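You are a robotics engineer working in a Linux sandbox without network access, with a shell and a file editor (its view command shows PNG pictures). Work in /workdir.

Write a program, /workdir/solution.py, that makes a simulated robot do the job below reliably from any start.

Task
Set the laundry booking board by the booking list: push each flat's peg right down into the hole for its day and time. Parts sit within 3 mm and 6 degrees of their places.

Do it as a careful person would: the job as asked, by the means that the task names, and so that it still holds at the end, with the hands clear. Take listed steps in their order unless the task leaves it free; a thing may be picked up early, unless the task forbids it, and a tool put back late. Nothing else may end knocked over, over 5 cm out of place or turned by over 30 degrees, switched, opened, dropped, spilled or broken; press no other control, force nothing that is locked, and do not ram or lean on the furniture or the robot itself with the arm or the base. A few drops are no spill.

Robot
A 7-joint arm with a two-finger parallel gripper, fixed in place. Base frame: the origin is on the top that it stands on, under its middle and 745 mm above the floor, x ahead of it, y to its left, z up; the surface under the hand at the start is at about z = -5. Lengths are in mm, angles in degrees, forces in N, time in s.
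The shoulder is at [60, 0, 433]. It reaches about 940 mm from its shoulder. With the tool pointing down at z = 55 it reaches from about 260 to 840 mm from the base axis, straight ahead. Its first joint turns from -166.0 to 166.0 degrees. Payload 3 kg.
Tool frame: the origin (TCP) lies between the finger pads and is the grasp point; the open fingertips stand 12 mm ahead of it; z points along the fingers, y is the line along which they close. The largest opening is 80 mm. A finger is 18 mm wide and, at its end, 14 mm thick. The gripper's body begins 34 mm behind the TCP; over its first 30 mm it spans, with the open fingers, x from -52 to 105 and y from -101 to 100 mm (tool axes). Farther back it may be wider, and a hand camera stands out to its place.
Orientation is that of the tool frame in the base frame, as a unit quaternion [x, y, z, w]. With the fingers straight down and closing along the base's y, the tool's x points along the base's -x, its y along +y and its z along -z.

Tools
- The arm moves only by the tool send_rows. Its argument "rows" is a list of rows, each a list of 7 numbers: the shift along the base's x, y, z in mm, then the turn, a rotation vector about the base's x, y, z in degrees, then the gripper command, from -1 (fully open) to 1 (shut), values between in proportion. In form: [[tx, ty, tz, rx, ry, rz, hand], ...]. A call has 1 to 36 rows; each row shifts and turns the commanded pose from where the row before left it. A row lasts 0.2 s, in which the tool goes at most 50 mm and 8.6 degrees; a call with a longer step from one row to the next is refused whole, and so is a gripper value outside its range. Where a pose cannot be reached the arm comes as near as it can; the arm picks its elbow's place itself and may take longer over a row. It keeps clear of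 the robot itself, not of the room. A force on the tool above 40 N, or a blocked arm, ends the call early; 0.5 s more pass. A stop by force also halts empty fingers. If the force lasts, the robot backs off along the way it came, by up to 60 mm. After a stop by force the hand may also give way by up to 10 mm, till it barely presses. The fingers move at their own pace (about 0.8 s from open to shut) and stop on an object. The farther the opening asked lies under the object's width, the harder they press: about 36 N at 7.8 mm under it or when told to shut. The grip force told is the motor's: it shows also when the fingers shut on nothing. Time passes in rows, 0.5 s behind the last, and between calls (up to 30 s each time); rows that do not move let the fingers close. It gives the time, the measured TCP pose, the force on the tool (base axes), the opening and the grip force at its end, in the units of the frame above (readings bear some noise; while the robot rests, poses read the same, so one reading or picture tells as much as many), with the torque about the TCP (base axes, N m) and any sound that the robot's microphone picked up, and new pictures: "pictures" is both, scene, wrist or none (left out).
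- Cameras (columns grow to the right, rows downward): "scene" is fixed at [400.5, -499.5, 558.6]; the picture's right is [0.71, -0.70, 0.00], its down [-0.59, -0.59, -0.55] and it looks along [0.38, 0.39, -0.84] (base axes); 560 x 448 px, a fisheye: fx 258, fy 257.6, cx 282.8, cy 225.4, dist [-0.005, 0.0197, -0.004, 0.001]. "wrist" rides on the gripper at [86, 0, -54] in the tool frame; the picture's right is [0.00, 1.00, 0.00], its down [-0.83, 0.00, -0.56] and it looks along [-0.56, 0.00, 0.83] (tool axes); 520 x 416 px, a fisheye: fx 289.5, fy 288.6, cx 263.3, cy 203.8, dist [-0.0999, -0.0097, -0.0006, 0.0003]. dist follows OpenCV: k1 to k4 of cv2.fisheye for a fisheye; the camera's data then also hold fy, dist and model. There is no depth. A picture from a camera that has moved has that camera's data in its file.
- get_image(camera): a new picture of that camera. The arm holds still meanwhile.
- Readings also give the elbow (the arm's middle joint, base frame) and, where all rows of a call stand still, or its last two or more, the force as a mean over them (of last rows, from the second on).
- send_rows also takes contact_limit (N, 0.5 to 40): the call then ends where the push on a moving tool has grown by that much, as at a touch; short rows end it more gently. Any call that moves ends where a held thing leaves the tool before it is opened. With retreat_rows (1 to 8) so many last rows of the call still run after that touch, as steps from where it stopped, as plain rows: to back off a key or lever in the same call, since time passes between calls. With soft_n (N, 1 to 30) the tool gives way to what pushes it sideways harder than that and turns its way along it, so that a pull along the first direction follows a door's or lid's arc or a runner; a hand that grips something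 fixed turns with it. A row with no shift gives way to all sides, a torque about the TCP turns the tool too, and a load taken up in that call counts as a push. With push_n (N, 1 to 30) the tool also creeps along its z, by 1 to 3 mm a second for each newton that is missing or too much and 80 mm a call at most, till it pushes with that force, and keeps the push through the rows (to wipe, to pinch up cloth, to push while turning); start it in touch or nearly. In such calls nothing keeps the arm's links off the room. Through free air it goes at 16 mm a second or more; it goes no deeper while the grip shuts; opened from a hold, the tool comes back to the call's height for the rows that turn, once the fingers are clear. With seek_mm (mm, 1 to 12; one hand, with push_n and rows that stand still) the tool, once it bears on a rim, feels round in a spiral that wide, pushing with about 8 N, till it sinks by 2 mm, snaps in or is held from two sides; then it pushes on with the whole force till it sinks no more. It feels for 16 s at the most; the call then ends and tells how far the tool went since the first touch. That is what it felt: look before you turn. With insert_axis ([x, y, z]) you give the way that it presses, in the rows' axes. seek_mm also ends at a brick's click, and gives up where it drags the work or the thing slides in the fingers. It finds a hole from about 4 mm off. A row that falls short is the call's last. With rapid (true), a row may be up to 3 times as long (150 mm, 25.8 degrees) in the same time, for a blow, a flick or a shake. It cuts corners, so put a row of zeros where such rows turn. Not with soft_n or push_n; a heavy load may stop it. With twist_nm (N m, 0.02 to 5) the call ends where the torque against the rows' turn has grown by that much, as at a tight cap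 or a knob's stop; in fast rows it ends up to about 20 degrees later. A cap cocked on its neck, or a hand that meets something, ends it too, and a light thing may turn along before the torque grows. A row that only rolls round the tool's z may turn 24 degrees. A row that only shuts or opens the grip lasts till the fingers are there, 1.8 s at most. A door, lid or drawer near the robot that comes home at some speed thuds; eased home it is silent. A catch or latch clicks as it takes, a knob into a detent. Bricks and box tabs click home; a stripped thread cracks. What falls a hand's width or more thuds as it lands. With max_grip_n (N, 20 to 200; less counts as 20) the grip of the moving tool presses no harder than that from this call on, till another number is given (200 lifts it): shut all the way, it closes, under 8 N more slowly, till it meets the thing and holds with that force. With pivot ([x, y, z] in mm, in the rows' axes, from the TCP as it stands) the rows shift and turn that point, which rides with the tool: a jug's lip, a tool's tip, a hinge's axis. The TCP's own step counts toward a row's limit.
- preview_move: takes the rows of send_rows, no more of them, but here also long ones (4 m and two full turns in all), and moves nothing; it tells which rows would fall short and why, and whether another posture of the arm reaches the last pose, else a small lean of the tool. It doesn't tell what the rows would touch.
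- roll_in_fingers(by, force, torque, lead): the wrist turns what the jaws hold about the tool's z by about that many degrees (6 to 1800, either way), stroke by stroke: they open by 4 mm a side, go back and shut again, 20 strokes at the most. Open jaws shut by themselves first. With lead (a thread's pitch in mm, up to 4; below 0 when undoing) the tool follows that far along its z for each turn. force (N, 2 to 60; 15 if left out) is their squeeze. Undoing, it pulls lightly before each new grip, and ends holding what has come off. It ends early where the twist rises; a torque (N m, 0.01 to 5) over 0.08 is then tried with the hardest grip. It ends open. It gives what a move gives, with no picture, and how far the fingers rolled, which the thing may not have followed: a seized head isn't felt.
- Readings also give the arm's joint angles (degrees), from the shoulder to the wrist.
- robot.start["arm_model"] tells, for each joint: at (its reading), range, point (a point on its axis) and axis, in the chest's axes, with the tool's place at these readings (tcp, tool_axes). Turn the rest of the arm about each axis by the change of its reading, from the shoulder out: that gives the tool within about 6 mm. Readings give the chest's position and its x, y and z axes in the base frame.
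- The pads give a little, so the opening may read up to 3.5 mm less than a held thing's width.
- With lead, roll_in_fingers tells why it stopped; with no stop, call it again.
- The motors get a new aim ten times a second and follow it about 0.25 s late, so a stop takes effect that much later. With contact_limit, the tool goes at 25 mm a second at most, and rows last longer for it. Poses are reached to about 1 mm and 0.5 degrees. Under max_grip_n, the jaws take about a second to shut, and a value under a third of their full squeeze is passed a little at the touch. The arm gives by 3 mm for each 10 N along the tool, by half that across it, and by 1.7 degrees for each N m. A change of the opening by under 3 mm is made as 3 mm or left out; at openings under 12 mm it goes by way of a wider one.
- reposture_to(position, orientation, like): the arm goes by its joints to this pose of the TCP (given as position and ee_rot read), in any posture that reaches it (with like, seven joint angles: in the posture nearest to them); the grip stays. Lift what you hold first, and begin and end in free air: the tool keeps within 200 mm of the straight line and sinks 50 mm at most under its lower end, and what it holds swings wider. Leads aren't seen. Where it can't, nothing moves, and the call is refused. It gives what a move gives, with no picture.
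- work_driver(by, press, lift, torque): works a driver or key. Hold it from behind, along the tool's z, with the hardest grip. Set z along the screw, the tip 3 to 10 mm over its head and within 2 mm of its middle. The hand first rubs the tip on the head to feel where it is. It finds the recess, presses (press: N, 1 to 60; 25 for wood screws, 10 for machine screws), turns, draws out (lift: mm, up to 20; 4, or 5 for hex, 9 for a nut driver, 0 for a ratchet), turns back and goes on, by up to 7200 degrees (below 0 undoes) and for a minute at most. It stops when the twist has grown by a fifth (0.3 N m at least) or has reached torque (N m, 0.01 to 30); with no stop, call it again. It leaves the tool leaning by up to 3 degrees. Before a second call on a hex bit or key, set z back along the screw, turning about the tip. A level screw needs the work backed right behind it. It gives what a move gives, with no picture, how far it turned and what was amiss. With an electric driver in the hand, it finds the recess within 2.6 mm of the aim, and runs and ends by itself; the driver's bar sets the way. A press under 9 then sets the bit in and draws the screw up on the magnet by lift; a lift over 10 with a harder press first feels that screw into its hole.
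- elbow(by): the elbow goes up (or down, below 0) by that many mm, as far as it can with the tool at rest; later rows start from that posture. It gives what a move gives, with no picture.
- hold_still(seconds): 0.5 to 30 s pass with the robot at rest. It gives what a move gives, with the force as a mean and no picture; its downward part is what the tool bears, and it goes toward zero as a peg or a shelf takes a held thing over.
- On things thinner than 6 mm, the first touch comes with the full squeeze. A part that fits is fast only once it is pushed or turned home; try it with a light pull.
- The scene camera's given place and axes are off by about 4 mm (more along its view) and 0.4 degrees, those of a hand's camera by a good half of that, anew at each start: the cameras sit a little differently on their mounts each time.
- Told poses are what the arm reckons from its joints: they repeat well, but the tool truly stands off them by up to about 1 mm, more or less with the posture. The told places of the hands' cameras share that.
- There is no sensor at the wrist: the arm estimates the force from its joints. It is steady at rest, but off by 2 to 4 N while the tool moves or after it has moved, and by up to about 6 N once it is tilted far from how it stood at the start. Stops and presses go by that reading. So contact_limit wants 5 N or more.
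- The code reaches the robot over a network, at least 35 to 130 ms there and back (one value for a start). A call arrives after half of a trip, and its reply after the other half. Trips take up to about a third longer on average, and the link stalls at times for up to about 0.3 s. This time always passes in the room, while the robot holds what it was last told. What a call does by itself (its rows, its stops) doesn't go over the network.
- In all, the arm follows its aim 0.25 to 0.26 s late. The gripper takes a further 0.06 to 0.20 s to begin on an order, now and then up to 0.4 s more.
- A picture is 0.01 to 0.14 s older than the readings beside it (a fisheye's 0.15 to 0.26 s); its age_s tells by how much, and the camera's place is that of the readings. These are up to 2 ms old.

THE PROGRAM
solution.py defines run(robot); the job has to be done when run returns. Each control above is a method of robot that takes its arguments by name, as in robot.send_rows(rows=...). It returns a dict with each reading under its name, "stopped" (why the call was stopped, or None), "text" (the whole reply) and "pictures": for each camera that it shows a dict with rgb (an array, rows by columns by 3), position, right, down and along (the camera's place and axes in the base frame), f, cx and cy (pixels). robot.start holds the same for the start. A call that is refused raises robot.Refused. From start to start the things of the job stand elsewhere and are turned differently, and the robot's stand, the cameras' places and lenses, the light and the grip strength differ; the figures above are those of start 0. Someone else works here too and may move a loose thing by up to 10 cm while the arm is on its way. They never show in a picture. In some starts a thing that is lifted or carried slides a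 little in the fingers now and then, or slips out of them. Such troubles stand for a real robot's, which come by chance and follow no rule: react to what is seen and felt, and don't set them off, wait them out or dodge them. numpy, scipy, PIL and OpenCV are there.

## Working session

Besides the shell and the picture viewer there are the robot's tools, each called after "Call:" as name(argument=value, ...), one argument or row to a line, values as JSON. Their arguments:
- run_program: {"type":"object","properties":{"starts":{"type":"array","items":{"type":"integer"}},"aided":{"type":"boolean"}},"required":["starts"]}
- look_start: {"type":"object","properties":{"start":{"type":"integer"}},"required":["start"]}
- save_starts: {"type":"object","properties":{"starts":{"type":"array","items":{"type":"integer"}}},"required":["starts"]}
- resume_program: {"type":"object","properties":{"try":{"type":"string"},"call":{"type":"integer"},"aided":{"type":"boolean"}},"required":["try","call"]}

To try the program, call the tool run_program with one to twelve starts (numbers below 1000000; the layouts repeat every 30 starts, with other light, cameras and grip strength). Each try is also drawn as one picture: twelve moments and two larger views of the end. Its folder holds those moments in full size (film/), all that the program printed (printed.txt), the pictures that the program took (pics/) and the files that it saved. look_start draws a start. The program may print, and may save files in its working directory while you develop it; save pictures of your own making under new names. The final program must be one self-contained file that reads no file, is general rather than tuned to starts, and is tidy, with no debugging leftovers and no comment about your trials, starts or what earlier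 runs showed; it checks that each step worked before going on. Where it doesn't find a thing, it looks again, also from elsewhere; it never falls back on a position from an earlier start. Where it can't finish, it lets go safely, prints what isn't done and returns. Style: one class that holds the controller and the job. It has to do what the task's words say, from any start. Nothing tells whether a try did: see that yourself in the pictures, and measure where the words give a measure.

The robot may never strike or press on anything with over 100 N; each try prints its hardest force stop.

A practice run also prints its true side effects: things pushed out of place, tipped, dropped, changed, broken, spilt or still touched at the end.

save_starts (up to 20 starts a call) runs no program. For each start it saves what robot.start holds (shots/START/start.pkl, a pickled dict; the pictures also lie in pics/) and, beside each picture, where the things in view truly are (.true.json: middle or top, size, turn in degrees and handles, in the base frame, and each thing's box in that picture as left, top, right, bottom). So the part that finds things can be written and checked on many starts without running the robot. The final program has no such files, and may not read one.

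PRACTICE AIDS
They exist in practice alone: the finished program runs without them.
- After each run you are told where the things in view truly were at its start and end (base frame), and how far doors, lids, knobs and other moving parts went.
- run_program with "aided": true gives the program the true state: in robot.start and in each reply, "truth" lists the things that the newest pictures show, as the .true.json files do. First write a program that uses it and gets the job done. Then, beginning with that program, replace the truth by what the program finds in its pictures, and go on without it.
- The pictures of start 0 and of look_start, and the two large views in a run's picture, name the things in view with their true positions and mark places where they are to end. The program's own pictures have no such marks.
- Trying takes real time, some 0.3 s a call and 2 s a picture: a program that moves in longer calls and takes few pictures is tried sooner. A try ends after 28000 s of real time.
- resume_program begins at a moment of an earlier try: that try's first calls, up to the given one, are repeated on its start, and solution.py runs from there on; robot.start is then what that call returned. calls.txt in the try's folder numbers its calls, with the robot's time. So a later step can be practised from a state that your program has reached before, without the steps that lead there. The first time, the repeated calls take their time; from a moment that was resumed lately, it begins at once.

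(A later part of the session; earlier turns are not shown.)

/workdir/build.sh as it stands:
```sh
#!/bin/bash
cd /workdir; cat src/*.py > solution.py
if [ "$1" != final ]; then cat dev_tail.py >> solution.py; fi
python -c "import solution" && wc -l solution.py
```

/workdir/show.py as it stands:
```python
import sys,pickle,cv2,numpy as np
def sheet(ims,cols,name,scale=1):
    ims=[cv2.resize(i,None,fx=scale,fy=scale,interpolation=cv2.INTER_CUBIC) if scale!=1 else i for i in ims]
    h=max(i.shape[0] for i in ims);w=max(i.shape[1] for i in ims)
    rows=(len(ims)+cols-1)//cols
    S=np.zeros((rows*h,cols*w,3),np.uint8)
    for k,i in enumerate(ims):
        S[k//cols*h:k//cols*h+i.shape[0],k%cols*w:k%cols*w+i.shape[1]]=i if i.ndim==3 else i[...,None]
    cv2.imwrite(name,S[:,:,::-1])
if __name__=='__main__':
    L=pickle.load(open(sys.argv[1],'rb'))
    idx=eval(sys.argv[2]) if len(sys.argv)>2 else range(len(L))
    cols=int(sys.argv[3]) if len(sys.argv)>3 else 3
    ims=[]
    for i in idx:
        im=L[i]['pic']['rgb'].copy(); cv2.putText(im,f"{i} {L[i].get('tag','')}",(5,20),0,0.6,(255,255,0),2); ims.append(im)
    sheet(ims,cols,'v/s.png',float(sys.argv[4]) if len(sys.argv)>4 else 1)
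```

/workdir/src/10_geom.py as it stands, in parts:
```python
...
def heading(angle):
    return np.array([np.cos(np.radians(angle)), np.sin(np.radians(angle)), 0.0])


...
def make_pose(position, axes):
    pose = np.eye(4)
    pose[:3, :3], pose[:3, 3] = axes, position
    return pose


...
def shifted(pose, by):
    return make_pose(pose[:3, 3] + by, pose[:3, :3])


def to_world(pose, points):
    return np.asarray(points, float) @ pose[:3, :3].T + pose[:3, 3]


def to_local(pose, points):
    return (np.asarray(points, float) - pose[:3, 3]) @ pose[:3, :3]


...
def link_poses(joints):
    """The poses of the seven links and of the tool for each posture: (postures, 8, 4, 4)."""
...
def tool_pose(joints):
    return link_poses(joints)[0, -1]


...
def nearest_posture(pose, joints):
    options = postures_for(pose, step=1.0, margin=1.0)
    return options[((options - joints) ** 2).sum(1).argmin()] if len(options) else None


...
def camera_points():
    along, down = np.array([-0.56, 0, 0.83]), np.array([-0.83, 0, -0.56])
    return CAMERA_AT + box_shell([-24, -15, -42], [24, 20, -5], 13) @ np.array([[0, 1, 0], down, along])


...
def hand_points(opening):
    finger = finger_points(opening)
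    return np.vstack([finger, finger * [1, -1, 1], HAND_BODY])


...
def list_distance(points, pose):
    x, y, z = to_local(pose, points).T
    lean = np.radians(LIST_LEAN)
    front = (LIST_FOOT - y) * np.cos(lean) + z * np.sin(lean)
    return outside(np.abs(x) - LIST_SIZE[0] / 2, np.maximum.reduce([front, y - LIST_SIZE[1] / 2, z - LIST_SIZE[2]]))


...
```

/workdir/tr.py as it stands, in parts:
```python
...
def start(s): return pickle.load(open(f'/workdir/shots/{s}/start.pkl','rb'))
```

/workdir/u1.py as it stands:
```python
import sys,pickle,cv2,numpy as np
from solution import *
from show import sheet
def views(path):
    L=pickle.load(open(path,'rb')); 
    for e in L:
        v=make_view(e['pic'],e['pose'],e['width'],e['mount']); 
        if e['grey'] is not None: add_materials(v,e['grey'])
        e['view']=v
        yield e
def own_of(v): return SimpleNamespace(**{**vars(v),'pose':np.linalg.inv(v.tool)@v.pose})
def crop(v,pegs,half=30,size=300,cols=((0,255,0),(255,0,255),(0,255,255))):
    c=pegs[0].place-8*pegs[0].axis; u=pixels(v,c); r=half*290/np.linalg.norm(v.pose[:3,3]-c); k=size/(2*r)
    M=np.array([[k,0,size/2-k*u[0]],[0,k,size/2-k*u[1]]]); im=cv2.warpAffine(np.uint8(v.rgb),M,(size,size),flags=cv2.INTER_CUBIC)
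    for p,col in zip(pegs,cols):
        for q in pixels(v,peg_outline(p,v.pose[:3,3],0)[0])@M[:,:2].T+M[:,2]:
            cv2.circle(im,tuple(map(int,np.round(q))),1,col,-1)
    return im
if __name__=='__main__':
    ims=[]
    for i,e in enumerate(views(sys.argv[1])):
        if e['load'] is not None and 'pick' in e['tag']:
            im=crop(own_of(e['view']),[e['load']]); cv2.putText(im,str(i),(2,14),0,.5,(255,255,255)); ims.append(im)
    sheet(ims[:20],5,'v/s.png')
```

```bash
cd /workdir && cat u6.py; python - <<'E'
import pickle,numpy as np
np.set_printoptions(precision=1,suppress=True,linewidth=200)
C=pickle.load(open('runs/013_start40/calls.pkl','rb'))
for c in C:
    if len(c)>7 and 300<c[7]<358: print(c[0],c[7],np.array(c[3]),np.array(c[4]),np.array(c[5]),c[8])
E
```

```text
from u1 import *
np.set_printoptions(precision=1,suppress=True,linewidth=200)
L=pickle.load(open(sys.argv[1],'rb')); P=L[8]['list']
print(P[:3,3],bearing(P[:3,0]),L[-1]['list'][:3,3],bearing(L[-1]['list'][:3,0]))
for i,e in enumerate(L):
    if e['list'] is None: continue
    v=make_view(e['pic'],e['pose'],e['width'],L[-1]['mount'])
    n,s=spot_discs(v,P,14); o=''
    if len(n)>=2:
        F=list_face(P); r=rays(v,s); t=((F[:3,3]-v.pose[:3,3])@F[:3,2])/(r@F[:3,2]); d=to_local(F,v.pose[:3,3]+t[:,None]*r)-DISCS[n]
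        o=f"{len(n)} {np.median(d,0)[:2]}"
    links=link_poses(e['q'])[0]; fr=links[ARM_BALLS[:,0].astype(int)]; c=(fr[:,:3,:3]@ARM_BALLS[:,1:4,None])[...,0]+fr[:,:3,3]
    g=list_distance(c,P)-ARM_BALLS[:,4]; h=list_distance(to_world(e['pose'],hand_points(e['width'])),P)
    if o or min(g.min(),h.min())<45: print(i,e['tag'][-20:],o,'arm',g.argmin(),round(g.min()),'hand',round(h.min()))Traceback (most recent call last):
  File "<stdin>", line 3, in <module>
FileNotFoundError: [Errno 2] No such file or directory: 'runs/013_start40/calls.pkl'
```

Call:
resume_program(
  try="013_start40",
  call=187,
  aided=true,
)

```text
start 40: the program ran to its end; ended at 317 s after 1 calls; force stops 0; side effects: booking black is still touched; picture: runs/018_start40/film.png
truly, at the start (base frame, mm): booking board middle [523.0, 240.0, 11.0], turned 135.0 degrees; red booking peg middle [772.0, -141.0, 16.0], turned 46.0 degrees; yellow booking peg middle [350.0, 503.0, 24.0], turned 134.0 degrees; blue booking peg middle [687.0, 84.0, 16.0], turned 121.0 degrees; green booking peg middle [758.0, -53.0, 16.0], turned -71.0 degrees; white booking peg middle [235.0, 481.0, 24.0], turned 134.0 degrees; orange booking peg middle [285.0, 337.0, 16.0], turned -152.0 degrees; black booking peg middle [906.0, -6.0, 16.0], turned 173.0 degrees; pink booking peg middle [283.0, 527.0, 24.0], turned 134.0 degrees; purple booking peg middle [303.0, 458.0, 24.0], turned 134.0 degrees; brown booking peg middle [689.0, 28.0, 24.0], turned 135.0 degrees; booking list middle [392.0, 16.0, 128.0], turned 137.0 degrees; beige peg block middle [281.0, 481.0, 10.0], turned 134.0 degrees; brown peg block middle [735.0, 28.0, 10.0], turned 135.0 degrees
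truly, at the end (base frame, mm): booking board middle [523.0, 240.0, 11.0], turned 135.0 degrees; red booking peg middle [772.0, -141.0, 16.0], turned 46.0 degrees; yellow booking peg middle [577.0, 142.0, 26.0], turned 54.0 degrees; blue booking peg middle [453.0, 343.0, 26.0], turned 147.0 degrees; green booking peg middle [621.0, 250.0, 26.0], turned -36.0 degrees; white booking peg middle [382.0, 336.0, 26.0], turned 84.0 degrees; orange booking peg middle [551.0, 245.0, 26.0], turned 178.0 degrees; black booking peg middle [666.0, -215.0, 63.0], turned -30.0 degrees; pink booking peg middle [458.0, 412.0, 26.0], turned 125.0 degrees; purple booking peg middle [616.0, 180.0, 26.0], turned 89.0 degrees; brown booking peg middle [480.0, 239.0, 26.0], turned 145.0 degrees; brown peg block middle [735.0, 28.0, 10.0], turned 135.0 degrees; booking list middle [392.0, 16.0, 128.0], turned 137.0 degrees
[-5.9, 63.8, -1.6, 76.9, -47.0, 72.3, -38.3] [([392.0, 16.0, 128.0], 137.0)]
```

```bash
cd /workdir && cat u1.py; ./build.sh >/dev/null; cp solution.py v/sol_dev.py; cat > probe.py <<'E'
def run(robot):
    print(robot.start['joint angles'], [(t['centre'], t['yaw']) for t in robot.get_image(camera='scene')['truth'] if 'list' in t['name']])
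E
python - <<'E'
from u1 import *
np.set_printoptions(precision=1,suppress=True,linewidth=200)
L=pickle.load(open('runs/013_start40/log.pkl','rb'))
P=L[8]['list']
for i in range(48,58):
    e=L[i]; print(i,e['tag'],e['q'],e['pose'][:3,3])
E
cp probe.py solution.py
```

```text
import sys,pickle,cv2,numpy as np
from solution import *
from show import sheet
def views(path):
    L=pickle.load(open(path,'rb')); 
    for e in L:
        v=make_view(e['pic'],e['pose'],e['width'],e['mount']); 
        if e['grey'] is not None: add_materials(v,e['grey'])
        e['view']=v
        yield e
def own_of(v): return SimpleNamespace(**{**vars(v),'pose':np.linalg.inv(v.tool)@v.pose})
def crop(v,pegs,half=30,size=300,cols=((0,255,0),(255,0,255),(0,255,255))):
    c=pegs[0].place-8*pegs[0].axis; u=pixels(v,c); r=half*290/np.linalg.norm(v.pose[:3,3]-c); k=size/(2*r)
    M=np.array([[k,0,size/2-k*u[0]],[0,k,size/2-k*u[1]]]); im=cv2.warpAffine(np.uint8(v.rgb),M,(size,size),flags=cv2.INTER_CUBIC)
    for p,col in zip(pegs,cols):
        for q in pixels(v,peg_outline(p,v.pose[:3,3],0)[0])@M[:,:2].T+M[:,2]:
            cv2.circle(im,tuple(map(int,np.round(q))),1,col,-1)
    return im
if __name__=='__main__':
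    ims=[]
    for i,e in enumerate(views(sys.argv[1])):
        if e['load'] is not None and 'pick' in e['tag']:
            im=crop(own_of(e['view']),[e['load']]); cv2.putText(im,str(i),(2,14),0,.5,(255,255,255)); ims.append(im)
    sheet(ims[:20],5,'v/s.png')
48 bring_home:black/pick:black [-4.8 77.5  8.7 54.  57.5 18.6 93.5] [904.4  -7.4  90.1]
49 bring_home:black/set_down:black [ -25.9   54.6   -1.7   95.1   57.2   44.9 -133.8] [ 655.7 -233.7   54.7]
50 set_down:black/let_go:black [ -26.2   52.3   -1.3   96.9   56.1   44.5 -133. ] [ 654.4 -233.2   69. ]
51 bring_home:black/pick:black [ -6.8  48.6  -2.6  90.5 -26.9  53.7 -50. ] [ 698.3 -158.1  132.5]
52 bring_home:black/pick:black [ -6.4  63.8  -1.1  76.9 -47.5  72.4 -38.1] [ 670.5 -206.8   69.9]
53 bring_home:black/pick:black [ -5.9  63.8  -1.6  76.9 -47.   72.3 -38.3] [ 670.3 -205.3   70. ]
54 bring_home:black/set_down:black [ -31.2   64.9    5.8   71.8   26.1   71.  -142.1] [ 672.3 -213.8   67.1]
55 set_down:black/let_go:black [ -31.9   62.6    6.6   73.9   25.6   70.8 -142. ] [ 672.1 -213.8   81.5]
56 bring_home:black/pick:black [ -18.7   48.3    0.1  101.2    0.1   30.5 -138.9] [ 671.3 -206.4   86.2]
57 bring_home:black/pick:black [ -19.4   48.4    0.7  101.    -1.1   31.1 -138.1] [ 669.9 -206.4   85. ]
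```

```bash
cd /workdir && cp v/sol_dev.py solution.py && python - <<'E'
from u1 import *
np.set_printoptions(precision=0,suppress=True,linewidth=200)
L=pickle.load(open('runs/013_start40/log.pkl','rb'))
P=L[8]['list']; print(P, L[53]['list'])
a,b=L[53]['q'],L[54]['q']
for t in np.linspace(0,1,11):
    q=a+t*(b-a); links=link_poses(q)[0]; fr=links[ARM_BALLS[:,0].astype(int)]; c=(fr[:,:3,:3]@ARM_BALLS[:,1:4,None])[...,0]+fr[:,:3,3]
    g=list_distance(c,P)-ARM_BALLS[:,4]; h=list_distance(to_world(links[-1],hand_points(26)),P)
    print(round(t,1),g,round(h.min()),links[-1,:3,3], to_local(P,c[g.argmin()]))
E
cp probe.py solution.py
```

```text
[[ -1.  -1.   0. 391.]
 [  1.  -1.   0.  15.]
 [  0.   0.   1.  -6.]
 [  0.   0.   0.   1.]] [[ -1.  -1.   0. 391.]
 [  1.  -1.   0.  15.]
 [  0.   0.   1.  -6.]
 [  0.   0.   0.   1.]]
0.0 [207. 182. 183. 183. 155. 115. 119. 128. 125. 119.  96. 114. 174. 145. 112. 175.] 32 [ 671. -205.   70.] [-210. -149.  224.]
0.1 [207. 182. 183. 182. 155. 105. 114. 128. 125. 120.  96. 108. 172. 144. 110. 172.] 24 [ 657. -208.   60.] [-226. -144.  230.]
0.2 [206. 182. 182. 180. 155. 106. 109. 127. 125. 121.  96. 103. 172. 144. 111. 171.] 20 [ 647. -208.   52.] [-243. -137.  237.]
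0.3 [206. 182. 182. 179. 155. 106. 103. 126. 124. 120.  97.  99. 173. 146. 113. 171.] 20 [ 640. -206.   45.] [-260. -129.  244.]
0.4 [206. 182. 181. 178. 155. 107.  96. 123. 122. 120. 100.  98. 175. 149. 117. 172.] 23 [ 636. -204.   41.] [-193.  -42.  393.]
0.5 [205. 183. 181. 176. 156. 108.  88. 118. 119. 121. 104.  98. 178. 153. 122. 175.] 29 [ 636. -202.   39.] [-208.  -30.  398.]
0.6 [205. 183. 180. 175. 156. 109.  89. 114. 118. 124. 110. 100. 183. 159. 129. 180.] 37 [ 638. -200.   40.] [-222.  -16.  404.]
0.7 [205. 183. 180. 174. 156. 110.  97. 110. 117. 127. 117. 103. 188. 166. 137. 186.] 46 [ 643. -200.   43.] [-237.   -0.  410.]
0.8 [204. 183. 180. 173. 157. 112. 106. 107. 118. 131. 125. 108. 195. 174. 147. 194.] 56 [ 651. -201.   49.] [-251.   17.  415.]
0.9 [204. 183. 179. 171. 157. 114. 116. 121. 120. 137. 134. 115. 202. 183. 157. 204.] 67 [ 661. -206.   56.] [-242.   94.  436.]
1.0 [203. 183. 179. 170. 158. 116. 125. 138. 134. 143. 143. 123. 211. 192. 168. 214.] 79 [ 672. -213.   67.] [-248.  112.  436.]
```

Call:
resume_program(
  try="013_start40",
  call=189,
  aided=true,
)

```text
start 40: the program ran to its end; ended at 322 s after 1 calls; force stops 0; side effects: booking black is still touched; picture: runs/019_start40/film.png
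truly, at the start (base frame, mm): booking board middle [523.0, 240.0, 11.0], turned 135.0 degrees; red booking peg middle [772.0, -141.0, 16.0], turned 46.0 degrees; yellow booking peg middle [350.0, 503.0, 24.0], turned 134.0 degrees; blue booking peg middle [687.0, 84.0, 16.0], turned 121.0 degrees; green booking peg middle [758.0, -53.0, 16.0], turned -71.0 degrees; white booking peg middle [235.0, 481.0, 24.0], turned 134.0 degrees; orange booking peg middle [285.0, 337.0, 16.0], turned -152.0 degrees; black booking peg middle [906.0, -6.0, 16.0], turned 173.0 degrees; pink booking peg middle [283.0, 527.0, 24.0], turned 134.0 degrees; purple booking peg middle [303.0, 458.0, 24.0], turned 134.0 degrees; brown booking peg middle [689.0, 28.0, 24.0], turned 135.0 degrees; booking list middle [392.0, 16.0, 128.0], turned 137.0 degrees; beige peg block middle [281.0, 481.0, 10.0], turned 134.0 degrees; brown peg block middle [735.0, 28.0, 10.0], turned 135.0 degrees
truly, at the end (base frame, mm): booking board middle [523.0, 240.0, 11.0], turned 135.0 degrees; red booking peg middle [772.0, -141.0, 16.0], turned 46.0 degrees; yellow booking peg middle [577.0, 142.0, 26.0], turned 54.0 degrees; blue booking peg middle [453.0, 343.0, 26.0], turned 147.0 degrees; green booking peg middle [621.0, 250.0, 26.0], turned -36.0 degrees; white booking peg middle [382.0, 336.0, 26.0], turned 84.0 degrees; orange booking peg middle [551.0, 245.0, 26.0], turned 178.0 degrees; black booking peg middle [672.0, -206.0, 56.0], turned -44.0 degrees; pink booking peg middle [458.0, 412.0, 26.0], turned 125.0 degrees; purple booking peg middle [616.0, 180.0, 26.0], turned 89.0 degrees; brown booking peg middle [480.0, 239.0, 26.0], turned 145.0 degrees; brown peg block middle [735.0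, 28.0, 10.0], turned 135.0 degrees; booking list middle [386.0, 17.0, 128.0], turned 135.0 degrees
[-31.2, 64.9, 5.8, 71.8, 26.1, 71.0, -142.1] [([386.0, 17.0, 128.0], 135.0)]
```

```bash
cd /workdir && cp v/sol_dev.py solution.py && python - <<'E'
from u1 import *
np.set_printoptions(precision=0,suppress=True,linewidth=200)
L=pickle.load(open('runs/013_start40/log.pkl','rb'))
P=L[8]['list']
a,b=L[53]['q'],L[54]['q']
H=hand_points(26)
for t in np.linspace(0,1,11):
    q=a+t*(b-a); links=link_poses(q)[0]; W=to_world(links[-1],H); h=list_distance(W,P)
    print(round(t,1),round(h.min()),H[h.argmin()],to_local(P,W[h.argmin()]), to_local(P,links[-1,:3,3]), np.round(100*P[:3,:3].T@links[-1,:3,2]), np.round(100*P[:3,:3].T@links[-1,:3,0]))
print(camera_points().min(0),camera_points().max(0))
E
cp probe.py solution.py; ls runs/019_start40 runs/019_start40/film runs/018_start40/film
```

```text
0.0 32 [-53. 101. -42.] [-241.  -74.   61.] [-355.  -33.   76.] [-18.  76. -63.] [-15.  61.  78.]
0.1 24 [-53. 101. -42.] [-233.  -65.   74.] [-347.  -23.   66.] [ -5.  72. -70.] [-27.  66.  70.]
0.2 20 [-53. 101. -42.] [-229.  -57.   89.] [-339.  -15.   57.] [  8.  65. -75.] [-38.  72.  59.]
0.3 20 [-53. 101. -42.] [-229.  -47.  103.] [-333.  -12.   51.] [ 19.  57. -80.] [-46.  77.  44.]
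0.4 23 [-53. 101. -42.] [-233.  -37.  117.] [-329.  -11.   47.] [ 29.  47. -83.] [-52.  81.  27.]
0.5 29 [-53. 101. -42.] [-239.  -25.  128.] [-327.  -12.   45.] [ 38.  35. -86.] [-56.  83.   9.]
0.6 37 [-53. 101. -42.] [-247.  -12.  137.] [-327.  -15.   46.] [ 45.  21. -87.] [-58.  81. -10.]
0.7 46 [-53. 101. -42.] [-256.    3.  142.] [-331.  -19.   49.] [ 50.   7. -87.] [-58.  77. -27.]
0.8 56 [-53. 101. -42.] [-266.   17.  144.] [-338.  -23.   54.] [ 52.  -8. -85.] [-59.  69. -43.]
0.9 67 [-53. 101. -42.] [-277.   31.  143.] [-348.  -26.   62.] [ 52. -23. -82.] [-60.  58. -55.]
1.0 79 [-53. 101. -42.] [-289.   43.  139.] [-361.  -29.   72.] [ 51. -37. -78.] [-62.  47. -63.]
[  72.  -24. -100.] [122.  24. -50.]
runs/018_start40/film:
00_0s.png
01_27s.png
02_46s.png
03_88s.png
04_105s.png
05_127s.png
06_151s.png
07_180s.png
08_214s.png
09_253s.png
10_297s.png
11_317s.png

runs/019_start40:
calls.txt
film
film.png
pics
printed.txt
solution.py

runs/019_start40/film:
00_317s.png
01_317s.png
02_317s.png
03_322s.png
04_322s.png
05_322s.png
06_322s.png
07_322s.png
08_322s.png
09_322s.png
10_322s.png
11_322s.png
```

View /workdir/runs/018_start40/film.png

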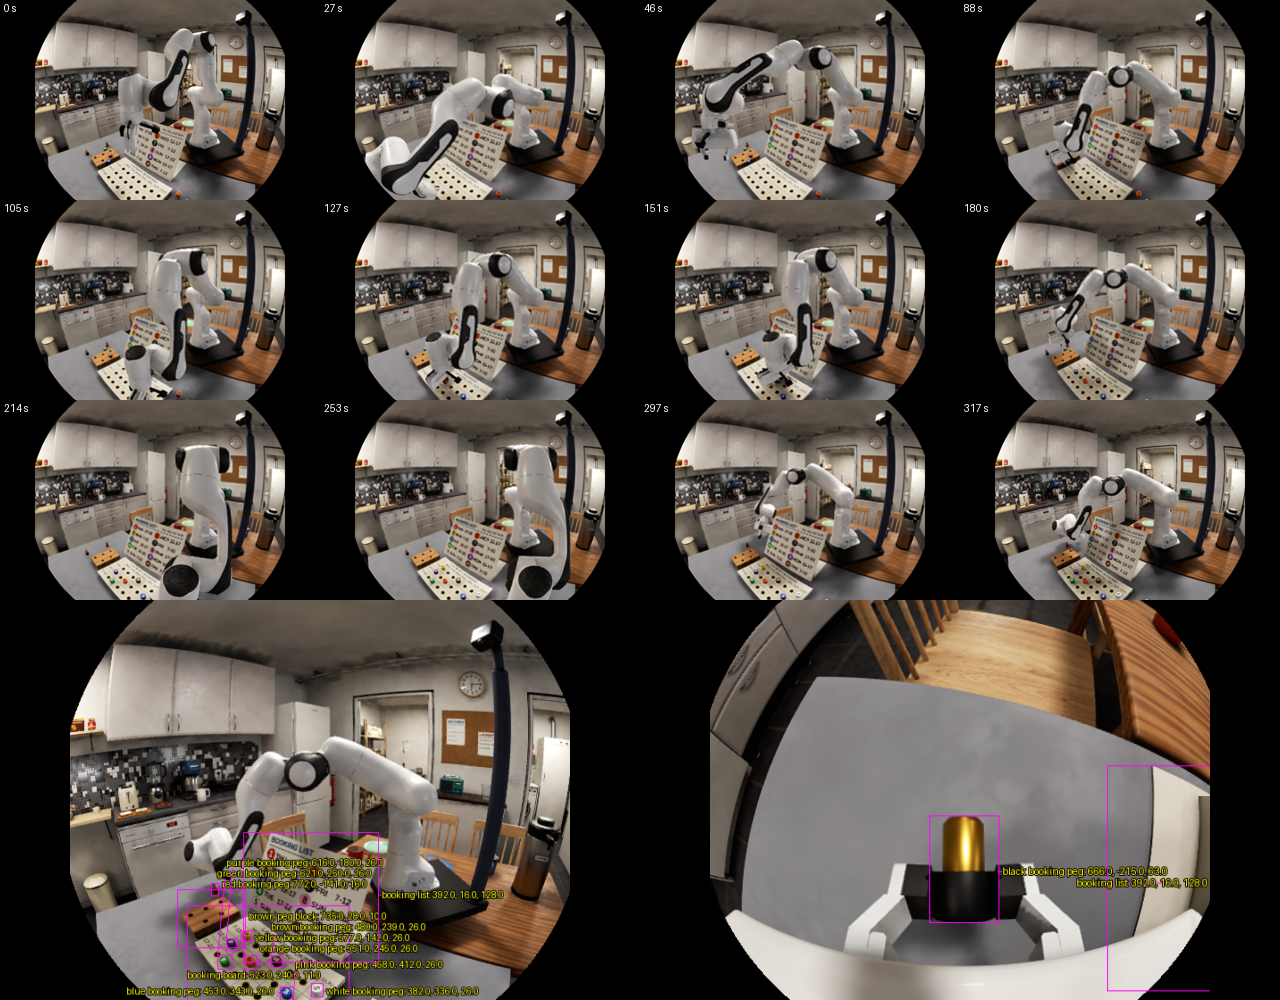

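```bash
cd /workdir && cat src/00_head.py src/10_geom.py > solution.py && cat >> solution.py <<'E'
def run(robot):
    a=np.array(robot.start['joint angles']); b=np.array([-31.2,64.9,5.8,71.8,26.1,71.,-142.1])
    for t in np.linspace(0.1,1,10):
        q=a+t*(b-a); p=tool_pose(q)
        r=robot.reposture_to(position=p[:3,3].tolist(),orientation=Rotation.from_matrix(p[:3,:3]).as_quat().tolist(),like=q.tolist())
        print(round(t,1),r['time_s'],np.round(np.array(r['joint angles'])-q,1),r['ft_force'],[(t['centre'], t['yaw']) for t in robot.get_image(camera='scene')['truth'] if 'list' in t['name']])
    print(r['text'])
E
```

```text
(no output)
```

Call:
resume_program(
  try="013_start40",
  call=187,
  aided=true,
)

```text
start 40: the program ran to its end; ended at 328 s after 20 calls; force stops 0; side effects: booking black is still touched; picture: runs/020_start40/film.png
truly, at the start (base frame, mm): booking board middle [523.0, 240.0, 11.0], turned 135.0 degrees; red booking peg middle [772.0, -141.0, 16.0], turned 46.0 degrees; yellow booking peg middle [350.0, 503.0, 24.0], turned 134.0 degrees; blue booking peg middle [687.0, 84.0, 16.0], turned 121.0 degrees; green booking peg middle [758.0, -53.0, 16.0], turned -71.0 degrees; white booking peg middle [235.0, 481.0, 24.0], turned 134.0 degrees; orange booking peg middle [285.0, 337.0, 16.0], turned -152.0 degrees; black booking peg middle [906.0, -6.0, 16.0], turned 173.0 degrees; pink booking peg middle [283.0, 527.0, 24.0], turned 134.0 degrees; purple booking peg middle [303.0, 458.0, 24.0], turned 134.0 degrees; brown booking peg middle [689.0, 28.0, 24.0], turned 135.0 degrees; booking list middle [392.0, 16.0, 128.0], turned 137.0 degrees; beige peg block middle [281.0, 481.0, 10.0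], turned 134.0 degrees; brown peg block middle [735.0, 28.0, 10.0], turned 135.0 degrees
truly, at the end (base frame, mm): booking board middle [523.0, 240.0, 11.0], turned 135.0 degrees; red booking peg middle [772.0, -141.0, 16.0], turned 46.0 degrees; yellow booking peg middle [577.0, 142.0, 26.0], turned 54.0 degrees; blue booking peg middle [453.0, 343.0, 26.0], turned 147.0 degrees; green booking peg middle [621.0, 250.0, 26.0], turned -36.0 degrees; white booking peg middle [382.0, 336.0, 26.0], turned 84.0 degrees; orange booking peg middle [551.0, 245.0, 26.0], turned 178.0 degrees; black booking peg middle [671.0, -206.0, 55.0], turned -45.0 degrees; pink booking peg middle [458.0, 412.0, 26.0], turned 125.0 degrees; purple booking peg middle [616.0, 180.0, 26.0], turned 89.0 degrees; brown booking peg middle [480.0, 239.0, 26.0], turned 145.0 degrees; brown peg block middle [735.0, 28.0, 10.0], turned 135.0 degrees; booking list middle [392.0, 16.0, 128.0], turned 137.0 degrees
0.1 317.9 [-0.4  0.1  0.5 -0.3 -0.1  0.3 -0. ] [1.0, -1.4, 2.7] [([392.0, 16.0, 128.0], 137.0)]
0.2 318.9 [ 0.1  0.2 -0.1 -0.3 -0.   0.2 -0.2] [-0.4, -1.5, 2.9] [([392.0, 16.0, 128.0], 137.0)]
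0.3 320.0 [-0.2 -0.   0.3  0.  -0.3 -0.1  0. ] [-0.3, -1.0, 2.2] [([392.0, 16.0, 128.0], 137.0)]
0.4 321.1 [ 0.1  0.1 -0.1 -0.2  0.1  0.   0. ] [0.5, -2.8, 0.7] [([392.0, 16.0, 128.0], 137.0)]
0.5 322.2 [-0.3 -0.1  0.3  0.4 -0.4 -0.4  0.1] [-0.9, -1.4, 0.6] [([392.0, 16.0, 128.0], 137.0)]
0.6 323.3 [-0.7 -0.1  0.9  0.1 -0.7 -0.1  0.4] [-2.1, -1.9, 1.5] [([392.0, 16.0, 128.0], 137.0)]
0.7 324.4 [-0.6  0.1  0.8 -0.  -1.  -0.2  0.5] [-1.3, -0.5, 0.4] [([392.0, 16.0, 128.0], 137.0)]
0.8 325.5 [-0.8 -0.1  1.1  0.2 -1.  -0.3  0.2] [-0.6, -0.8, 1.1] [([392.0, 16.0, 128.0], 137.0)]
0.9 326.6 [ 0.5  0.1 -0.7 -0.3  0.6  0.5 -0.1] [0.8, -0.6, 1.6] [([392.0, 16.0, 128.0], 137.0)]
1.0 327.6 [ 0.2  0.1 -0.3 -0.3  0.1  0.4  0.2] [-2.2, -0.1, 1.1] [([392.0, 16.0, 128.0], 137.0)]
time_s: 327.6
position: [672.0, -213.3, 66.7]
ee_rot: [0.72, -0.608, -0.258, -0.212]
ft_force: [-2.2, -0.1, 1.1]
torque: [-0.17, -0.13, -0.17]
width: 24.8
grip_force: 25.5
joint angles: [-31.0, 65.0, 5.5, 71.5, 26.2, 71.4, -141.9]
elbow: [339.0, -159.0, 491.9]
chest position: [0.1, 0.1, 432.9]
chest axes: [[1.0, 0.0, 0.0], [0.0, 1.0, 0.0], [0.0, 0.0, 1.0]]
```

```bash
cd /workdir && cp v/sol_dev.py solution.py && cat u8.py; python - <<'E'
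from u1 import *
from scipy.spatial.transform import Slerp
np.set_printoptions(precision=0,suppress=True,linewidth=200)
L=pickle.load(open('runs/013_start40/log.pkl','rb'))
P=L[8]['list']
a,b=L[53]['q'],L[54]['q']
H=hand_points(26)
def rep(name,poses):
    print(name,np.array([list_distance(to_world(p,H),P).min() for p in poses]), np.array([p[2,3] for p in poses]))
T=np.linspace(0,1,13); d=b-a
rep('lin',[tool_pose(a+t*d) for t in T])
rep('same speed',[tool_pose(a+np.clip(d,-t*104,t*104)) for t in T])
for j in (0,4,6):
  for s in (-.1,.1):
    e=np.zeros(7); e[j]=s
    rep(f'j{j} {s}',[tool_pose(a+np.clip(t+e,0,1)*d) for t in T])
A,B=tool_pose(a),tool_pose(b); S=Slerp([0,1],Rotation.from_matrix([A[:3,:3],B[:3,:3]]))
rep('cart',[make_pose(A[:3,3]+t*(B[:3,3]-A[:3,3]),S(t).as_matrix()) for t in T])
E
```

```text
from u1 import *
from scipy.spatial.transform import Slerp
np.set_printoptions(precision=0,suppress=True,linewidth=200)
R=[]
for p in sys.argv[1:]:
  for c in pickle.load(open(p,'rb')):
    if c[0]!='reposture_to': continue
    a,b=np.array(c[2]),np.array(c[1]['like']); P=link_poses(np.linspace(a,b,21))[:,-1]; x=P[:,:3,3]
    stray=np.linalg.norm(x-np.linspace(x[0],x[-1],21),axis=1).max(); sink=min(x[0,2],x[-1,2])-x[:,2].min()
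    r=Rotation.from_matrix(P[:,:3,:3]); dev=np.degrees((Slerp([0,1],r[[0,-1]])(np.linspace(0,1,21)).inv()*r).magnitude().max())
    R.append((c[3] is None,stray,sink,dev,np.degrees((r[0].inv()*r[-1]).magnitude()),np.linalg.norm(x[0]-x[-1]),*(b-a)))
R=np.array(R,float)
print(np.unique(R[R[:,0]==1].round(),axis=0)); A=R[R[:,0]==0]; print(A.max(0),A.min(0))
for k in (1,3,10,12): print(A[np.argsort(-np.abs(A[:,k]))[:4]])
lin [32. 25. 21. 20. 21. 24. 29. 35. 43. 51. 60. 69. 79.] [70. 61. 54. 48. 44. 41. 39. 40. 42. 45. 51. 58. 67.]
same speed [32. 53. 74. 95. 87. 82. 79. 77. 76. 75. 74. 76. 79.] [70. 63. 56. 50. 48. 47. 50. 55. 63. 67. 67. 67. 67.]
j0 -0.1 [32. 21. 18. 17. 17. 21. 24. 26. 32. 40. 50. 60. 70.] [70. 61. 54. 48. 44. 41. 39. 40. 42. 45. 51. 58. 67.]
j0 0.1 [42. 37. 33. 31. 32. 35. 40. 46. 53. 61. 69. 76. 79.] [70. 61. 54. 48. 44. 41. 39. 40. 42. 45. 51. 58. 67.]
j4 -0.1 [32. 36. 33. 31. 31. 33. 37. 43. 49. 57. 65. 74. 83.] [70. 70. 63. 56. 50. 45. 42. 41. 41. 43. 47. 52. 59.]
j4 0.1 [22. 18. 16. 16. 19. 23. 29. 32. 38. 47. 57. 67. 79.] [60. 53. 47. 42. 40. 38. 39. 41. 44. 50. 57. 64. 67.]
j6 -0.1 [32. 31. 28. 25. 26. 27. 30. 34. 40. 48. 56. 65. 75.] [70. 61. 54. 48. 44. 41. 39. 40. 42. 45. 51. 58. 67.]
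j6 0.1 [26. 21. 19. 20. 23. 27. 33. 41. 49. 57. 66. 75. 79.] [70. 61. 54. 48. 44. 41. 39. 40. 42. 45. 51. 58. 67.]
cart [32. 31. 30. 31. 32. 34. 38. 43. 49. 55. 63. 71. 79.] [70. 69. 69. 69. 69. 68. 68. 68. 68. 67. 67. 67. 67.]
```

```bash
cd /workdir && python - <<'E'
from u1 import *
np.set_printoptions(precision=1,suppress=True,linewidth=200)
C=pickle.load(open('runs/014_start40/calls.pkl','rb'))
T={int(l.split()[0]):(float(l.split()[1]),l.split()[3]) for l in open('runs/014_start40/calls.txt') if l[0].isdigit()}
ts=[(k,T[k][0]-T[k-1][0]) for k in sorted(T) if T[k][1]=='reposture_to' and k>1]
R=[c for c in C if c[0]=='reposture_to']
print(len(ts),len(R))
out=[]
for (k,dt),c in zip(ts,R):
    if c[3] is None: continue
    a,b=np.array(c[2]),np.array(c[3]); P=link_poses(np.linspace(a,b,21))[:,-1]; x=P[:,:3,3]
    r=Rotation.from_matrix(P[:,:3,:3])
    out.append((dt,np.abs(b-a).max(),np.linalg.norm(np.diff(x,axis=0),axis=1).sum(),np.degrees((r[:-1].inv()*r[1:]).magnitude().sum()),min(x[0,2],x[-1,2])-x[:,2].min(),*(b-a)))
out=np.array(out); print(out[np.argsort(out[:,1])][::2])
E
```

```text
47 63
[[  4.6  19.5 209.   10.    0.  -19.5  -0.6  -1.3   0.4   1.2  -0.3 -11.6]
 [  1.8  21.1 216.7  19.9   0.7  18.1   8.7   1.7 -21.1  -5.5  12.5   5.1]
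 [  2.5  24.  207.7  50.4   0.  -21.   -4.4  -1.9   9.2   3.8  -4.6  24. ]
 [  2.8  27.  284.5  30.3   0.1 -27.    8.1  -1.5 -25.1   6.7  16.7  -4.5]
 [  4.8  27.3  68.3  37.5   0.   -7.7  16.4   6.  -15.   27.3  18.6 -11.1]
 [ 25.2  28.7 397.3  40.    0.  -26.8  19.4 -15.1 -28.7   0.9   9.7   0. ]
 [  2.   30.9 203.5  20.4   0.    7.9  20.2   4.5 -28.3   3.1  -4.9  30.9]
 [ 25.5  31.1 427.1  80.2   0.7  31.1  -5.5   8.1   6.1 -13.8  14.1 -29.4]
 [  2.7  31.4 302.    9.8   0.3  25.8 -14.7   1.6  31.4  -0.9 -16.8  17.5]
 [  1.8  32.8 202.2  20.    0.   -4.3  25.4  -1.6 -32.8  -1.6   0.8  17.6]
 [  2.2  33.4 371.7   1.6   0.   33.4  15.8  -1.6 -23.4   1.3  -5.8  30.8]
 [  2.2  33.7 373.8  39.9   0.   33.7  -3.8   1.8   7.6  -2.1  -3.5  -2.9]
 [  2.   38.8 255.1  20.4   0.6  19.3  14.9   0.6 -21.7   0.8 -10.1  38.8]
 [  3.6  41.6 440.6  80.1   0.  -41.6  -4.9  -2.9   9.7   4.3  -4.8  32.2]
 [  1.8  42.4 334.   60.2   0.   24.3 -29.2  -5.7  42.4   0.2   4.7 -42.2]
 [  2.3  43.9 297.1  39.7   0.  -26.8  29.5  10.7 -43.9  -4.5   2.1  29.9]
 [  1.9  45.3 533.3  79.9   0.  -45.3  34.9   2.9 -35.1  11.9 -11.4  29.4]
 [  2.1  48.5 360.   54.8   0.  -17.7 -48.5  -7.6  47.7 -30.   38.9 -33.1]
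 [  2.8  74.6 676.3  83.8   0.7 -55.5  36.2   2.2 -74.6  25.3  31.6  12.5]
 [  4.4  91.1 491.5 160.1   0.   63.3  21.8   5.8 -11.2 -12.9 -21.8 -91.1]
 [  1.   92.6 105.8  84.    0.   -6.2   6.7   7.4  13.6 -92.6   7.3  13.4]
 [  4.1 133.5  83.6 180.4   0.    1.1  -1.2   1.3   4.2 133.5 -15.3  50. ]
 [  5.2 180.3 131.  186.5   3.1  13.6  48.2 -11.3 -83.6   2.4  79.3 180.3]]
```

```bash
cd /workdir && cat src/00_head.py src/10_geom.py > solution.py && cat >> solution.py <<'E'
def run(robot):
    a=np.array(robot.start['joint angles']); b=np.array([-31.2,64.9,5.8,71.8,26.1,71.,-142.1]); T=[robot.start['time_s']]
    def go(q):
        p=tool_pose(q)
        r=robot.reposture_to(position=p[:3,3].tolist(),orientation=Rotation.from_matrix(p[:3,:3]).as_quat().tolist(),like=q.tolist())
        dt=r['time_s']-T[0]; T[0]=r['time_s']; return round(dt,1)
    def legs(a,b,n): return [go(a+(b-a)*(k+1)/n) for k in range(n)]
    def where(): return [(t['centre'][:2], t['yaw']) for t in robot.get_image(camera='scene')['truth'] if 'list' in t['name']]
    for n in (4,3,2):
        print(n,legs(a,b,n),where()); legs(b,a,8)
    for s in (45,30,20,10,0):
        A,B=[nearest_posture(shifted(tool_pose(q),-s*heading(137)),q) for q in (a,b)]
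        go(A); print(s,legs(A,B,1),where()); legs(B,A,8)
E
```

```text
(no output)
```

Call:
resume_program(
  try="013_start40",
  call=187,
  aided=true,
)

```text
start 40: the program ran to its end; ended at 421 s after 91 calls; force stops 0; side effects: none; picture: runs/021_start40/film.png
truly, at the start (base frame, mm): booking board middle [523.0, 240.0, 11.0], turned 135.0 degrees; red booking peg middle [772.0, -141.0, 16.0], turned 46.0 degrees; yellow booking peg middle [350.0, 503.0, 24.0], turned 134.0 degrees; blue booking peg middle [687.0, 84.0, 16.0], turned 121.0 degrees; green booking peg middle [758.0, -53.0, 16.0], turned -71.0 degrees; white booking peg middle [235.0, 481.0, 24.0], turned 134.0 degrees; orange booking peg middle [285.0, 337.0, 16.0], turned -152.0 degrees; black booking peg middle [906.0, -6.0, 16.0], turned 173.0 degrees; pink booking peg middle [283.0, 527.0, 24.0], turned 134.0 degrees; purple booking peg middle [303.0, 458.0, 24.0], turned 134.0 degrees; brown booking peg middle [689.0, 28.0, 24.0], turned 135.0 degrees; booking list middle [392.0, 16.0, 128.0], turned 137.0 degrees; beige peg block middle [281.0, 481.0, 10.0], turned 134.0 degrees; brown peg block middle [735.0, 28.0, 10.0], turned 135.0 degrees
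truly, at the end (base frame, mm): booking board middle [523.0, 240.0, 11.0], turned 135.0 degrees; red booking peg middle [772.0, -141.0, 16.0], turned 46.0 degrees; yellow booking peg middle [577.0, 142.0, 26.0], turned 54.0 degrees; blue booking peg middle [453.0, 343.0, 26.0], turned 147.0 degrees; green booking peg middle [621.0, 250.0, 26.0], turned -36.0 degrees; white booking peg middle [382.0, 336.0, 26.0], turned 84.0 degrees; orange booking peg middle [551.0, 245.0, 26.0], turned 178.0 degrees; black booking peg middle [708.0, -203.0, 8.0], turned -18.0 degrees; pink booking peg middle [458.0, 412.0, 26.0], turned 125.0 degrees; purple booking peg middle [616.0, 180.0, 26.0], turned 89.0 degrees; brown booking peg middle [480.0, 239.0, 26.0], turned 145.0 degrees; brown peg block middle [735.0, 28.0, 10.0], turned 135.0 degrees; booking list middle [392.0, 16.0, 128.0], turned 137.0 degrees
4 [1.4, 1.4, 1.4, 1.4] [([392.0, 16.0], 137.0)]
3 [1.5, 1.6, 1.6] [([392.0, 16.0], 137.0)]
2 [1.9, 2.0] [([392.0, 16.0], 137.0)]
45 [4.0] [([392.0, 16.0], 137.0)]
30 [3.0] [([392.0, 16.0], 137.0)]
20 [3.1] [([392.0, 16.0], 137.0)]
10 [3.2] [([392.0, 16.0], 137.0)]
0 [3.2] [([392.0, 16.0], 137.0)]
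```

```bash
cd /workdir && cat > solution.py <<'E'
def run(robot):
    print(robot.start['text'][:900])
    print([(t['centre'], t['yaw']) for t in robot.get_image(camera='scene')['truth'] if 'list' in t['name']])
E
grep -n -A14 "p52 " runs/013_start40/log.txt | head -40; head -3 runs/013_start40/calls.txt
```

```text
91:  307s p52 confirm:black -> True peg[ 670.8 -206.1    7.2][50 87  0] q0.96 e84 l150 cpu0
92-  go 4 {width=26.0 cost=129.2 gap=6.2 opening=40.0 descent=55.0 tilt=51} hang -39
93-  310s p53 confirm:black -> True peg[ 670.9 -205.9    7.2][50 87  0] q0.91 e77 l152 cpu0
94-  p54 load [-6.2  0.   5. ] -39.0 -> [-5.4  0.2  5.1] -39.0 q0.87 w24.8
95- 317s p54 pick:black -> True  cpu2
96-  go 6 {yaw=280.0 lean=0.0 cost=29.3 descent=40.0 tilt=-39} 
97-  p55 load [-5.4  0.2  5.1] -39.0 -> [-5.4  0.2  5.4] -39.0 q0.84 w24.8
98-   328s p56 confirm:black -> True peg[ 670.7 -206.4   26.2][  0   0 100] q0.78 e56 l147 cpu0
99-  go 24 {width=26.0 cost=16.9 gap=7.0 opening=40.0 descent=55.0 tilt=0} hang 0
100-  331s p57 confirm:black -> True peg[ 671.2 -206.6   26.2][  0   0 100] q0.76 e67 l132 cpu0
101-  p58 load [0. 0. 5.] 0.0 -> [-0.7 -0.3  5. ] 0.0 q0.74 w25.2
102- 338s p58 pick:black -> True  cpu1
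103-  p59 load [-0.7 -0.3  5. ] 0.0 -> [-0.8 -0.3  5.2] 0.0 q0.83 w25.2
104-  351s p59 push_home -> True depth 21.9 cpu0
105-   354s p60 confirm:black -> True peg[446.  270.3  36.2][  0   0 100] q0.91 e90 l98 cpu0
1 1.8 s send_rows
2 8.1 s reposture_to
3 8.2 s get_image
```

Call:
resume_program(
  try="013_start40",
  call=188,
  aided=true,
)

```text
start 40: the program ran to its end; ended at 322 s after 1 calls; force stops 0; side effects: booking black is still touched; picture: runs/022_start40/film.png
truly, at the start (base frame, mm): booking board middle [523.0, 240.0, 11.0], turned 135.0 degrees; red booking peg middle [772.0, -141.0, 16.0], turned 46.0 degrees; yellow booking peg middle [350.0, 503.0, 24.0], turned 134.0 degrees; blue booking peg middle [687.0, 84.0, 16.0], turned 121.0 degrees; green booking peg middle [758.0, -53.0, 16.0], turned -71.0 degrees; white booking peg middle [235.0, 481.0, 24.0], turned 134.0 degrees; orange booking peg middle [285.0, 337.0, 16.0], turned -152.0 degrees; black booking peg middle [906.0, -6.0, 16.0], turned 173.0 degrees; pink booking peg middle [283.0, 527.0, 24.0], turned 134.0 degrees; purple booking peg middle [303.0, 458.0, 24.0], turned 134.0 degrees; brown booking peg middle [689.0, 28.0, 24.0], turned 135.0 degrees; booking list middle [392.0, 16.0, 128.0], turned 137.0 degrees; beige peg block middle [281.0, 481.0, 10.0], turned 134.0 degrees; brown peg block middle [735.0, 28.0, 10.0], turned 135.0 degrees
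truly, at the end (base frame, mm): booking board middle [523.0, 240.0, 11.0], turned 135.0 degrees; red booking peg middle [772.0, -141.0, 16.0], turned 46.0 degrees; yellow booking peg middle [577.0, 142.0, 26.0], turned 54.0 degrees; blue booking peg middle [453.0, 343.0, 26.0], turned 147.0 degrees; green booking peg middle [621.0, 250.0, 26.0], turned -36.0 degrees; white booking peg middle [382.0, 336.0, 26.0], turned 84.0 degrees; orange booking peg middle [551.0, 245.0, 26.0], turned 178.0 degrees; black booking peg middle [672.0, -206.0, 56.0], turned -45.0 degrees; pink booking peg middle [458.0, 412.0, 26.0], turned 125.0 degrees; purple booking peg middle [616.0, 180.0, 26.0], turned 89.0 degrees; brown booking peg middle [480.0, 239.0, 26.0], turned 145.0 degrees; brown peg block middle [735.0, 28.0, 10.0], turned 135.0 degrees; booking list middle [386.0, 17.0, 128.0], turned 135.0 degrees
time_s: 321.4
position: [672.4, -214.0, 66.8]
ee_rot: [0.721, -0.608, -0.255, -0.213]
ft_force: [-1.4, -2.0, -0.8]
torque: [0.23, -0.32, -0.23]
width: 24.8
grip_force: 26.1
joint angles: [-31.2, 64.9, 5.8, 71.8, 26.1, 71.0, -142.1]
elbow: [339.0, -159.1, 493.1]
the forearm leant on something, up to 6 N
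chest position: [0.1, 0.1, 432.9]
chest axes: [[1.0, 0.0, 0.0], [0.0, 1.0, 0.0], [0.0, 0.0, 1.0]]
[([386.0, 17.0, 128.0], 135.0)]
```

```bash
cd /workdir && cp v/sol_dev.py solution.py && python u8.py runs/014_start40/calls.pkl; grep -h REFUSED runs/01[34]*/log.txt | sort | uniq -c | sort -rn | head -12 | cut -c1-330
```

```text
[[   1.   44.    0.   32.  115.    8.    7.    6.  -11.  -23.   99.    4. -182.]
 [   1.   53.    1.   35.  105.    6.   -1.    7.   -7.  -26.  108.    8. -173.]
 [   1.   65.    3.   39.   97.    5.   -3.    7.   -8.  -26.  120.    8. -167.]
 [   1.   76.    6.   41.   92.    4.   -6.    6.   -9.  -24.  133.    5. -161.]
 [   1.   83.    9.   42.   90.    4.  -11.    5.   -8.  -19.  145.   -0. -155.]
 [   1.   83.    9.   42.   90.    5.  -11.    5.   -8.  -19.  145.   -0. -155.]
 [   1.  101.    0.   13.  135.  343.   24.  -16.    5.   -0. -109.   44.   10.]]
[  0. 108.   3. 180. 180. 629.  63.  48.  11.  86. 133.  79. 181.] [   0.    0.    0.    0.    0.    1.  -56.  -57.  -16.  -84.  -93.  -81. -243.]
[[   0.  108.    1.    4.   83.  629.  -56.   36.    3.  -75.   24.   32.   13.]
 [   0.   79.    0.   16.  142.  459.   41.  -57.   -7.   79.  -22.  -15. -119.]
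 [   0.   67.    0.    7.   95.  332.   36.  -28.   -4.   17.  -92.   25.   34.]
 [   0.   66.    0.   11.  159.  468.   63.   22.    6.  -11.  -13.  -22.  -91.]]
[[   0.    6.    0.  180.  101.   98.    7.  -17.    4.   16.  -26.   -1. -243.]
 [   0.   45.    3.  180.  180.  100.   13.   48.  -11.  -84.    2.   79.  181.]
 [   0.   79.    0.   16.  142.  459.   41.  -57.   -7.   79.  -22.  -15. -119.]
 [   0.    6.    0.   13.   93.   94.   19.   -9.   -3.    1.  -48.    6.  138.]]
[[  0.  30.   0.   7. 180.  63.   2.  -1.   0.   4. 133. -15.  51.]
 [  0.  33.   0.   6.  83.  82.  -5.   7.   6.  14. -93.   7.  14.]
 [  0.  67.   0.   7.  95. 332.  36. -28.  -4.  17. -92.  25.  34.]
 [  0.   6.   0.  13.  93.  94.  19.  -9.  -3.   1. -48.   6. 138.]]
[[   0.    6.    0.  180.  101.   98.    7.  -17.    4.   16.  -26.   -1. -243.]
 [   0.   45.    3.  180.  180.  100.   13.   48.  -11.  -84.    2.   79.  181.]
 [   0.    6.    0.   13.   93.   94.   19.   -9.   -3.    1.  -48.    6.  138.]
 [   0.   79.    0.   16.  142.  459.   41.  -57.   -7.   79.  -22.  -15. -119.]]
     21   REFUSED reposture_to it found no way there; nothing moved
      1   REFUSED 8 reposture_to [ 34.3  20.9  -1.9 136.9 135.8  10.   33.2] [ 58.4   4.5   3.6 136.8  27.   54.2  43. ] it found no way there; nothing moved
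      1   REFUSED 161 reposture_to [  87.3   35.5   10.6  140.6 -117.7   53.9   -8.8] [  94.8   41.5   -0.8  117.8  -18.3   58.1 -191. ] it found no way there; nothing moved
      1   REFUSED 160 reposture_to [  87.3   35.5   10.6  140.6 -117.7   53.9   -8.8] [  86.2   42.8    3.9  114.8  -10.1   61.6 -182. ] it found no way there; nothing moved
      1   REFUSED 159 reposture_to [  87.3   35.5   10.6  140.6 -117.7   53.9   -8.8] [  76.3   40.1    2.9  121.5   27.1   53.7 -164. ] it found no way there; nothing moved
      1   REFUSED 158 reposture_to [  87.3   35.5   10.6  140.6 -117.7   53.9   -8.8] [  81.1   41.8    1.2  116.9   15.2   58.9 -170. ] it found no way there; nothing moved
      1   REFUSED 157 reposture_to [  87.3   35.5   10.6  140.6 -117.7   53.9   -8.8] [  84.    42.8    2.2  114.6    2.7   61.5 -176. ] it found no way there; nothing moved
      1   REFUSED 156 reposture_to [  87.3   35.5   10.6  140.6 -117.7   53.9   -8.8] [  94.8   41.5   -0.8  117.8  -18.3   58.1 -191. ] it found no way there; nothing moved
      1   REFUSED 155 reposture_to [  87.3   35.5   10.6  140.6 -117.7   53.9   -8.8] [  86.2   42.8    3.9  114.8  -10.1   61.6 -182. ] it found no way there; nothing moved
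      1   REFUSED 154 reposture_to [  87.3   35.5   10.6  140.6 -117.7   53.9   -8.8] [  76.3   40.     2.9  121.5   27.1   53.7 -164. ] it found no way there; nothing moved
      1   REFUSED 153 reposture_to [  87.3   35.5   10.6  140.6 -117.7   53.9   -8.8] [  81.1   41.8    1.3  116.9   15.2   58.9 -170. ] it found no way there; nothing moved
      1   REFUSED 152 reposture_to [  87.3   35.5   10.6  140.6 -117.7   53.9   -8.8] [  84.    42.8    2.2  114.6    2.7   61.5 -176. ] it found no way there; nothing moved
```

```bash
cd /workdir && grep -h -E "push_home|  !" runs/013_start33/log.txt runs/013_start46/log.txt runs/013_start40/log.txt | cut -c1-220 | head -60
```

```text
  100s p17 push_home -> True depth 22.4 cpu0
  124s p21 push_home -> True depth 23.1 cpu0
     ! send_rows {'push_n': 10.0} stopped in row 3: the force on the tool passed its limit at  [410.2 307.3  41.6] [ 0.4 -0.8 -1.1] 24.7
  146s p25 push_home -> True depth 22.7 cpu0
  168s p29 push_home -> True depth 22.9 cpu0
  193s p33 push_home -> True depth 21.8 cpu0
  307s p53 push_home -> True depth 22.2 cpu0
  382s p67 push_home -> True depth 22.7 cpu0
  489s p87 push_home -> True depth 22.2 cpu0
  568s p101 push_home -> True depth 22.6 cpu0
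  645s p115 push_home -> True depth 22.0 cpu0
  100s p17 push_home -> True depth 22.4 cpu0
  127s p21 push_home -> True depth 22.5 cpu0
  153s p25 push_home -> True depth 22.8 cpu0
  202s p33 push_home -> True depth 22.4 cpu0
  228s p37 push_home -> True depth 22.9 cpu0
  257s p41 push_home -> True depth 22.1 cpu0
  313s p51 push_home -> True depth 22.6 cpu0
  341s p55 push_home -> True depth 21.8 cpu0
  428s p69 push_home -> True depth 22.4 cpu0
    ! send_rows {'contact_limit': 8.0} stopped in row 12: the force on the tool changed by as much  [ 341.4 -429.8   65.7] [ 0.3  2.1 -3.2] 25.3
     ! send_rows {'push_n': 10.0, 'seek_mm': 5} stopped in row 8: it sank and bears again, or is held from t [ 341.9 -428.9   45.7] [ 0.   2.3 -2.7] 25.3
  456s p74 push_home -> True depth 22.7 cpu0
  103s p17 push_home -> True depth 21.8 cpu0
  127s p21 push_home -> True depth 22.1 cpu0
  149s p25 push_home -> True depth 22.1 cpu0
  172s p29 push_home -> True depth 22.1 cpu0
    ! send_rows {'contact_limit': 8.0} stopped in row 12: the force on the tool changed by as much  [620.8 249.9  61.5] [-0.6 -0.5 -0.7] 25.2
     ! send_rows {'push_n': 10.0, 'seek_mm': 5} stopped in row 8: it sank and bears again, or is held from t [619.8 249.   42.1] [ 0.  -0.4  1.8] 25.2
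  201s p33 push_home -> True depth 21.6 cpu0
  223s p37 push_home -> True depth 22.7 cpu0
  246s p41 push_home -> True depth 21.9 cpu0
  269s p45 push_home -> True depth 22.1 cpu0
  351s p59 push_home -> True depth 21.9 cpu0
  429s p73 push_home -> True depth 21.3 cpu0
```

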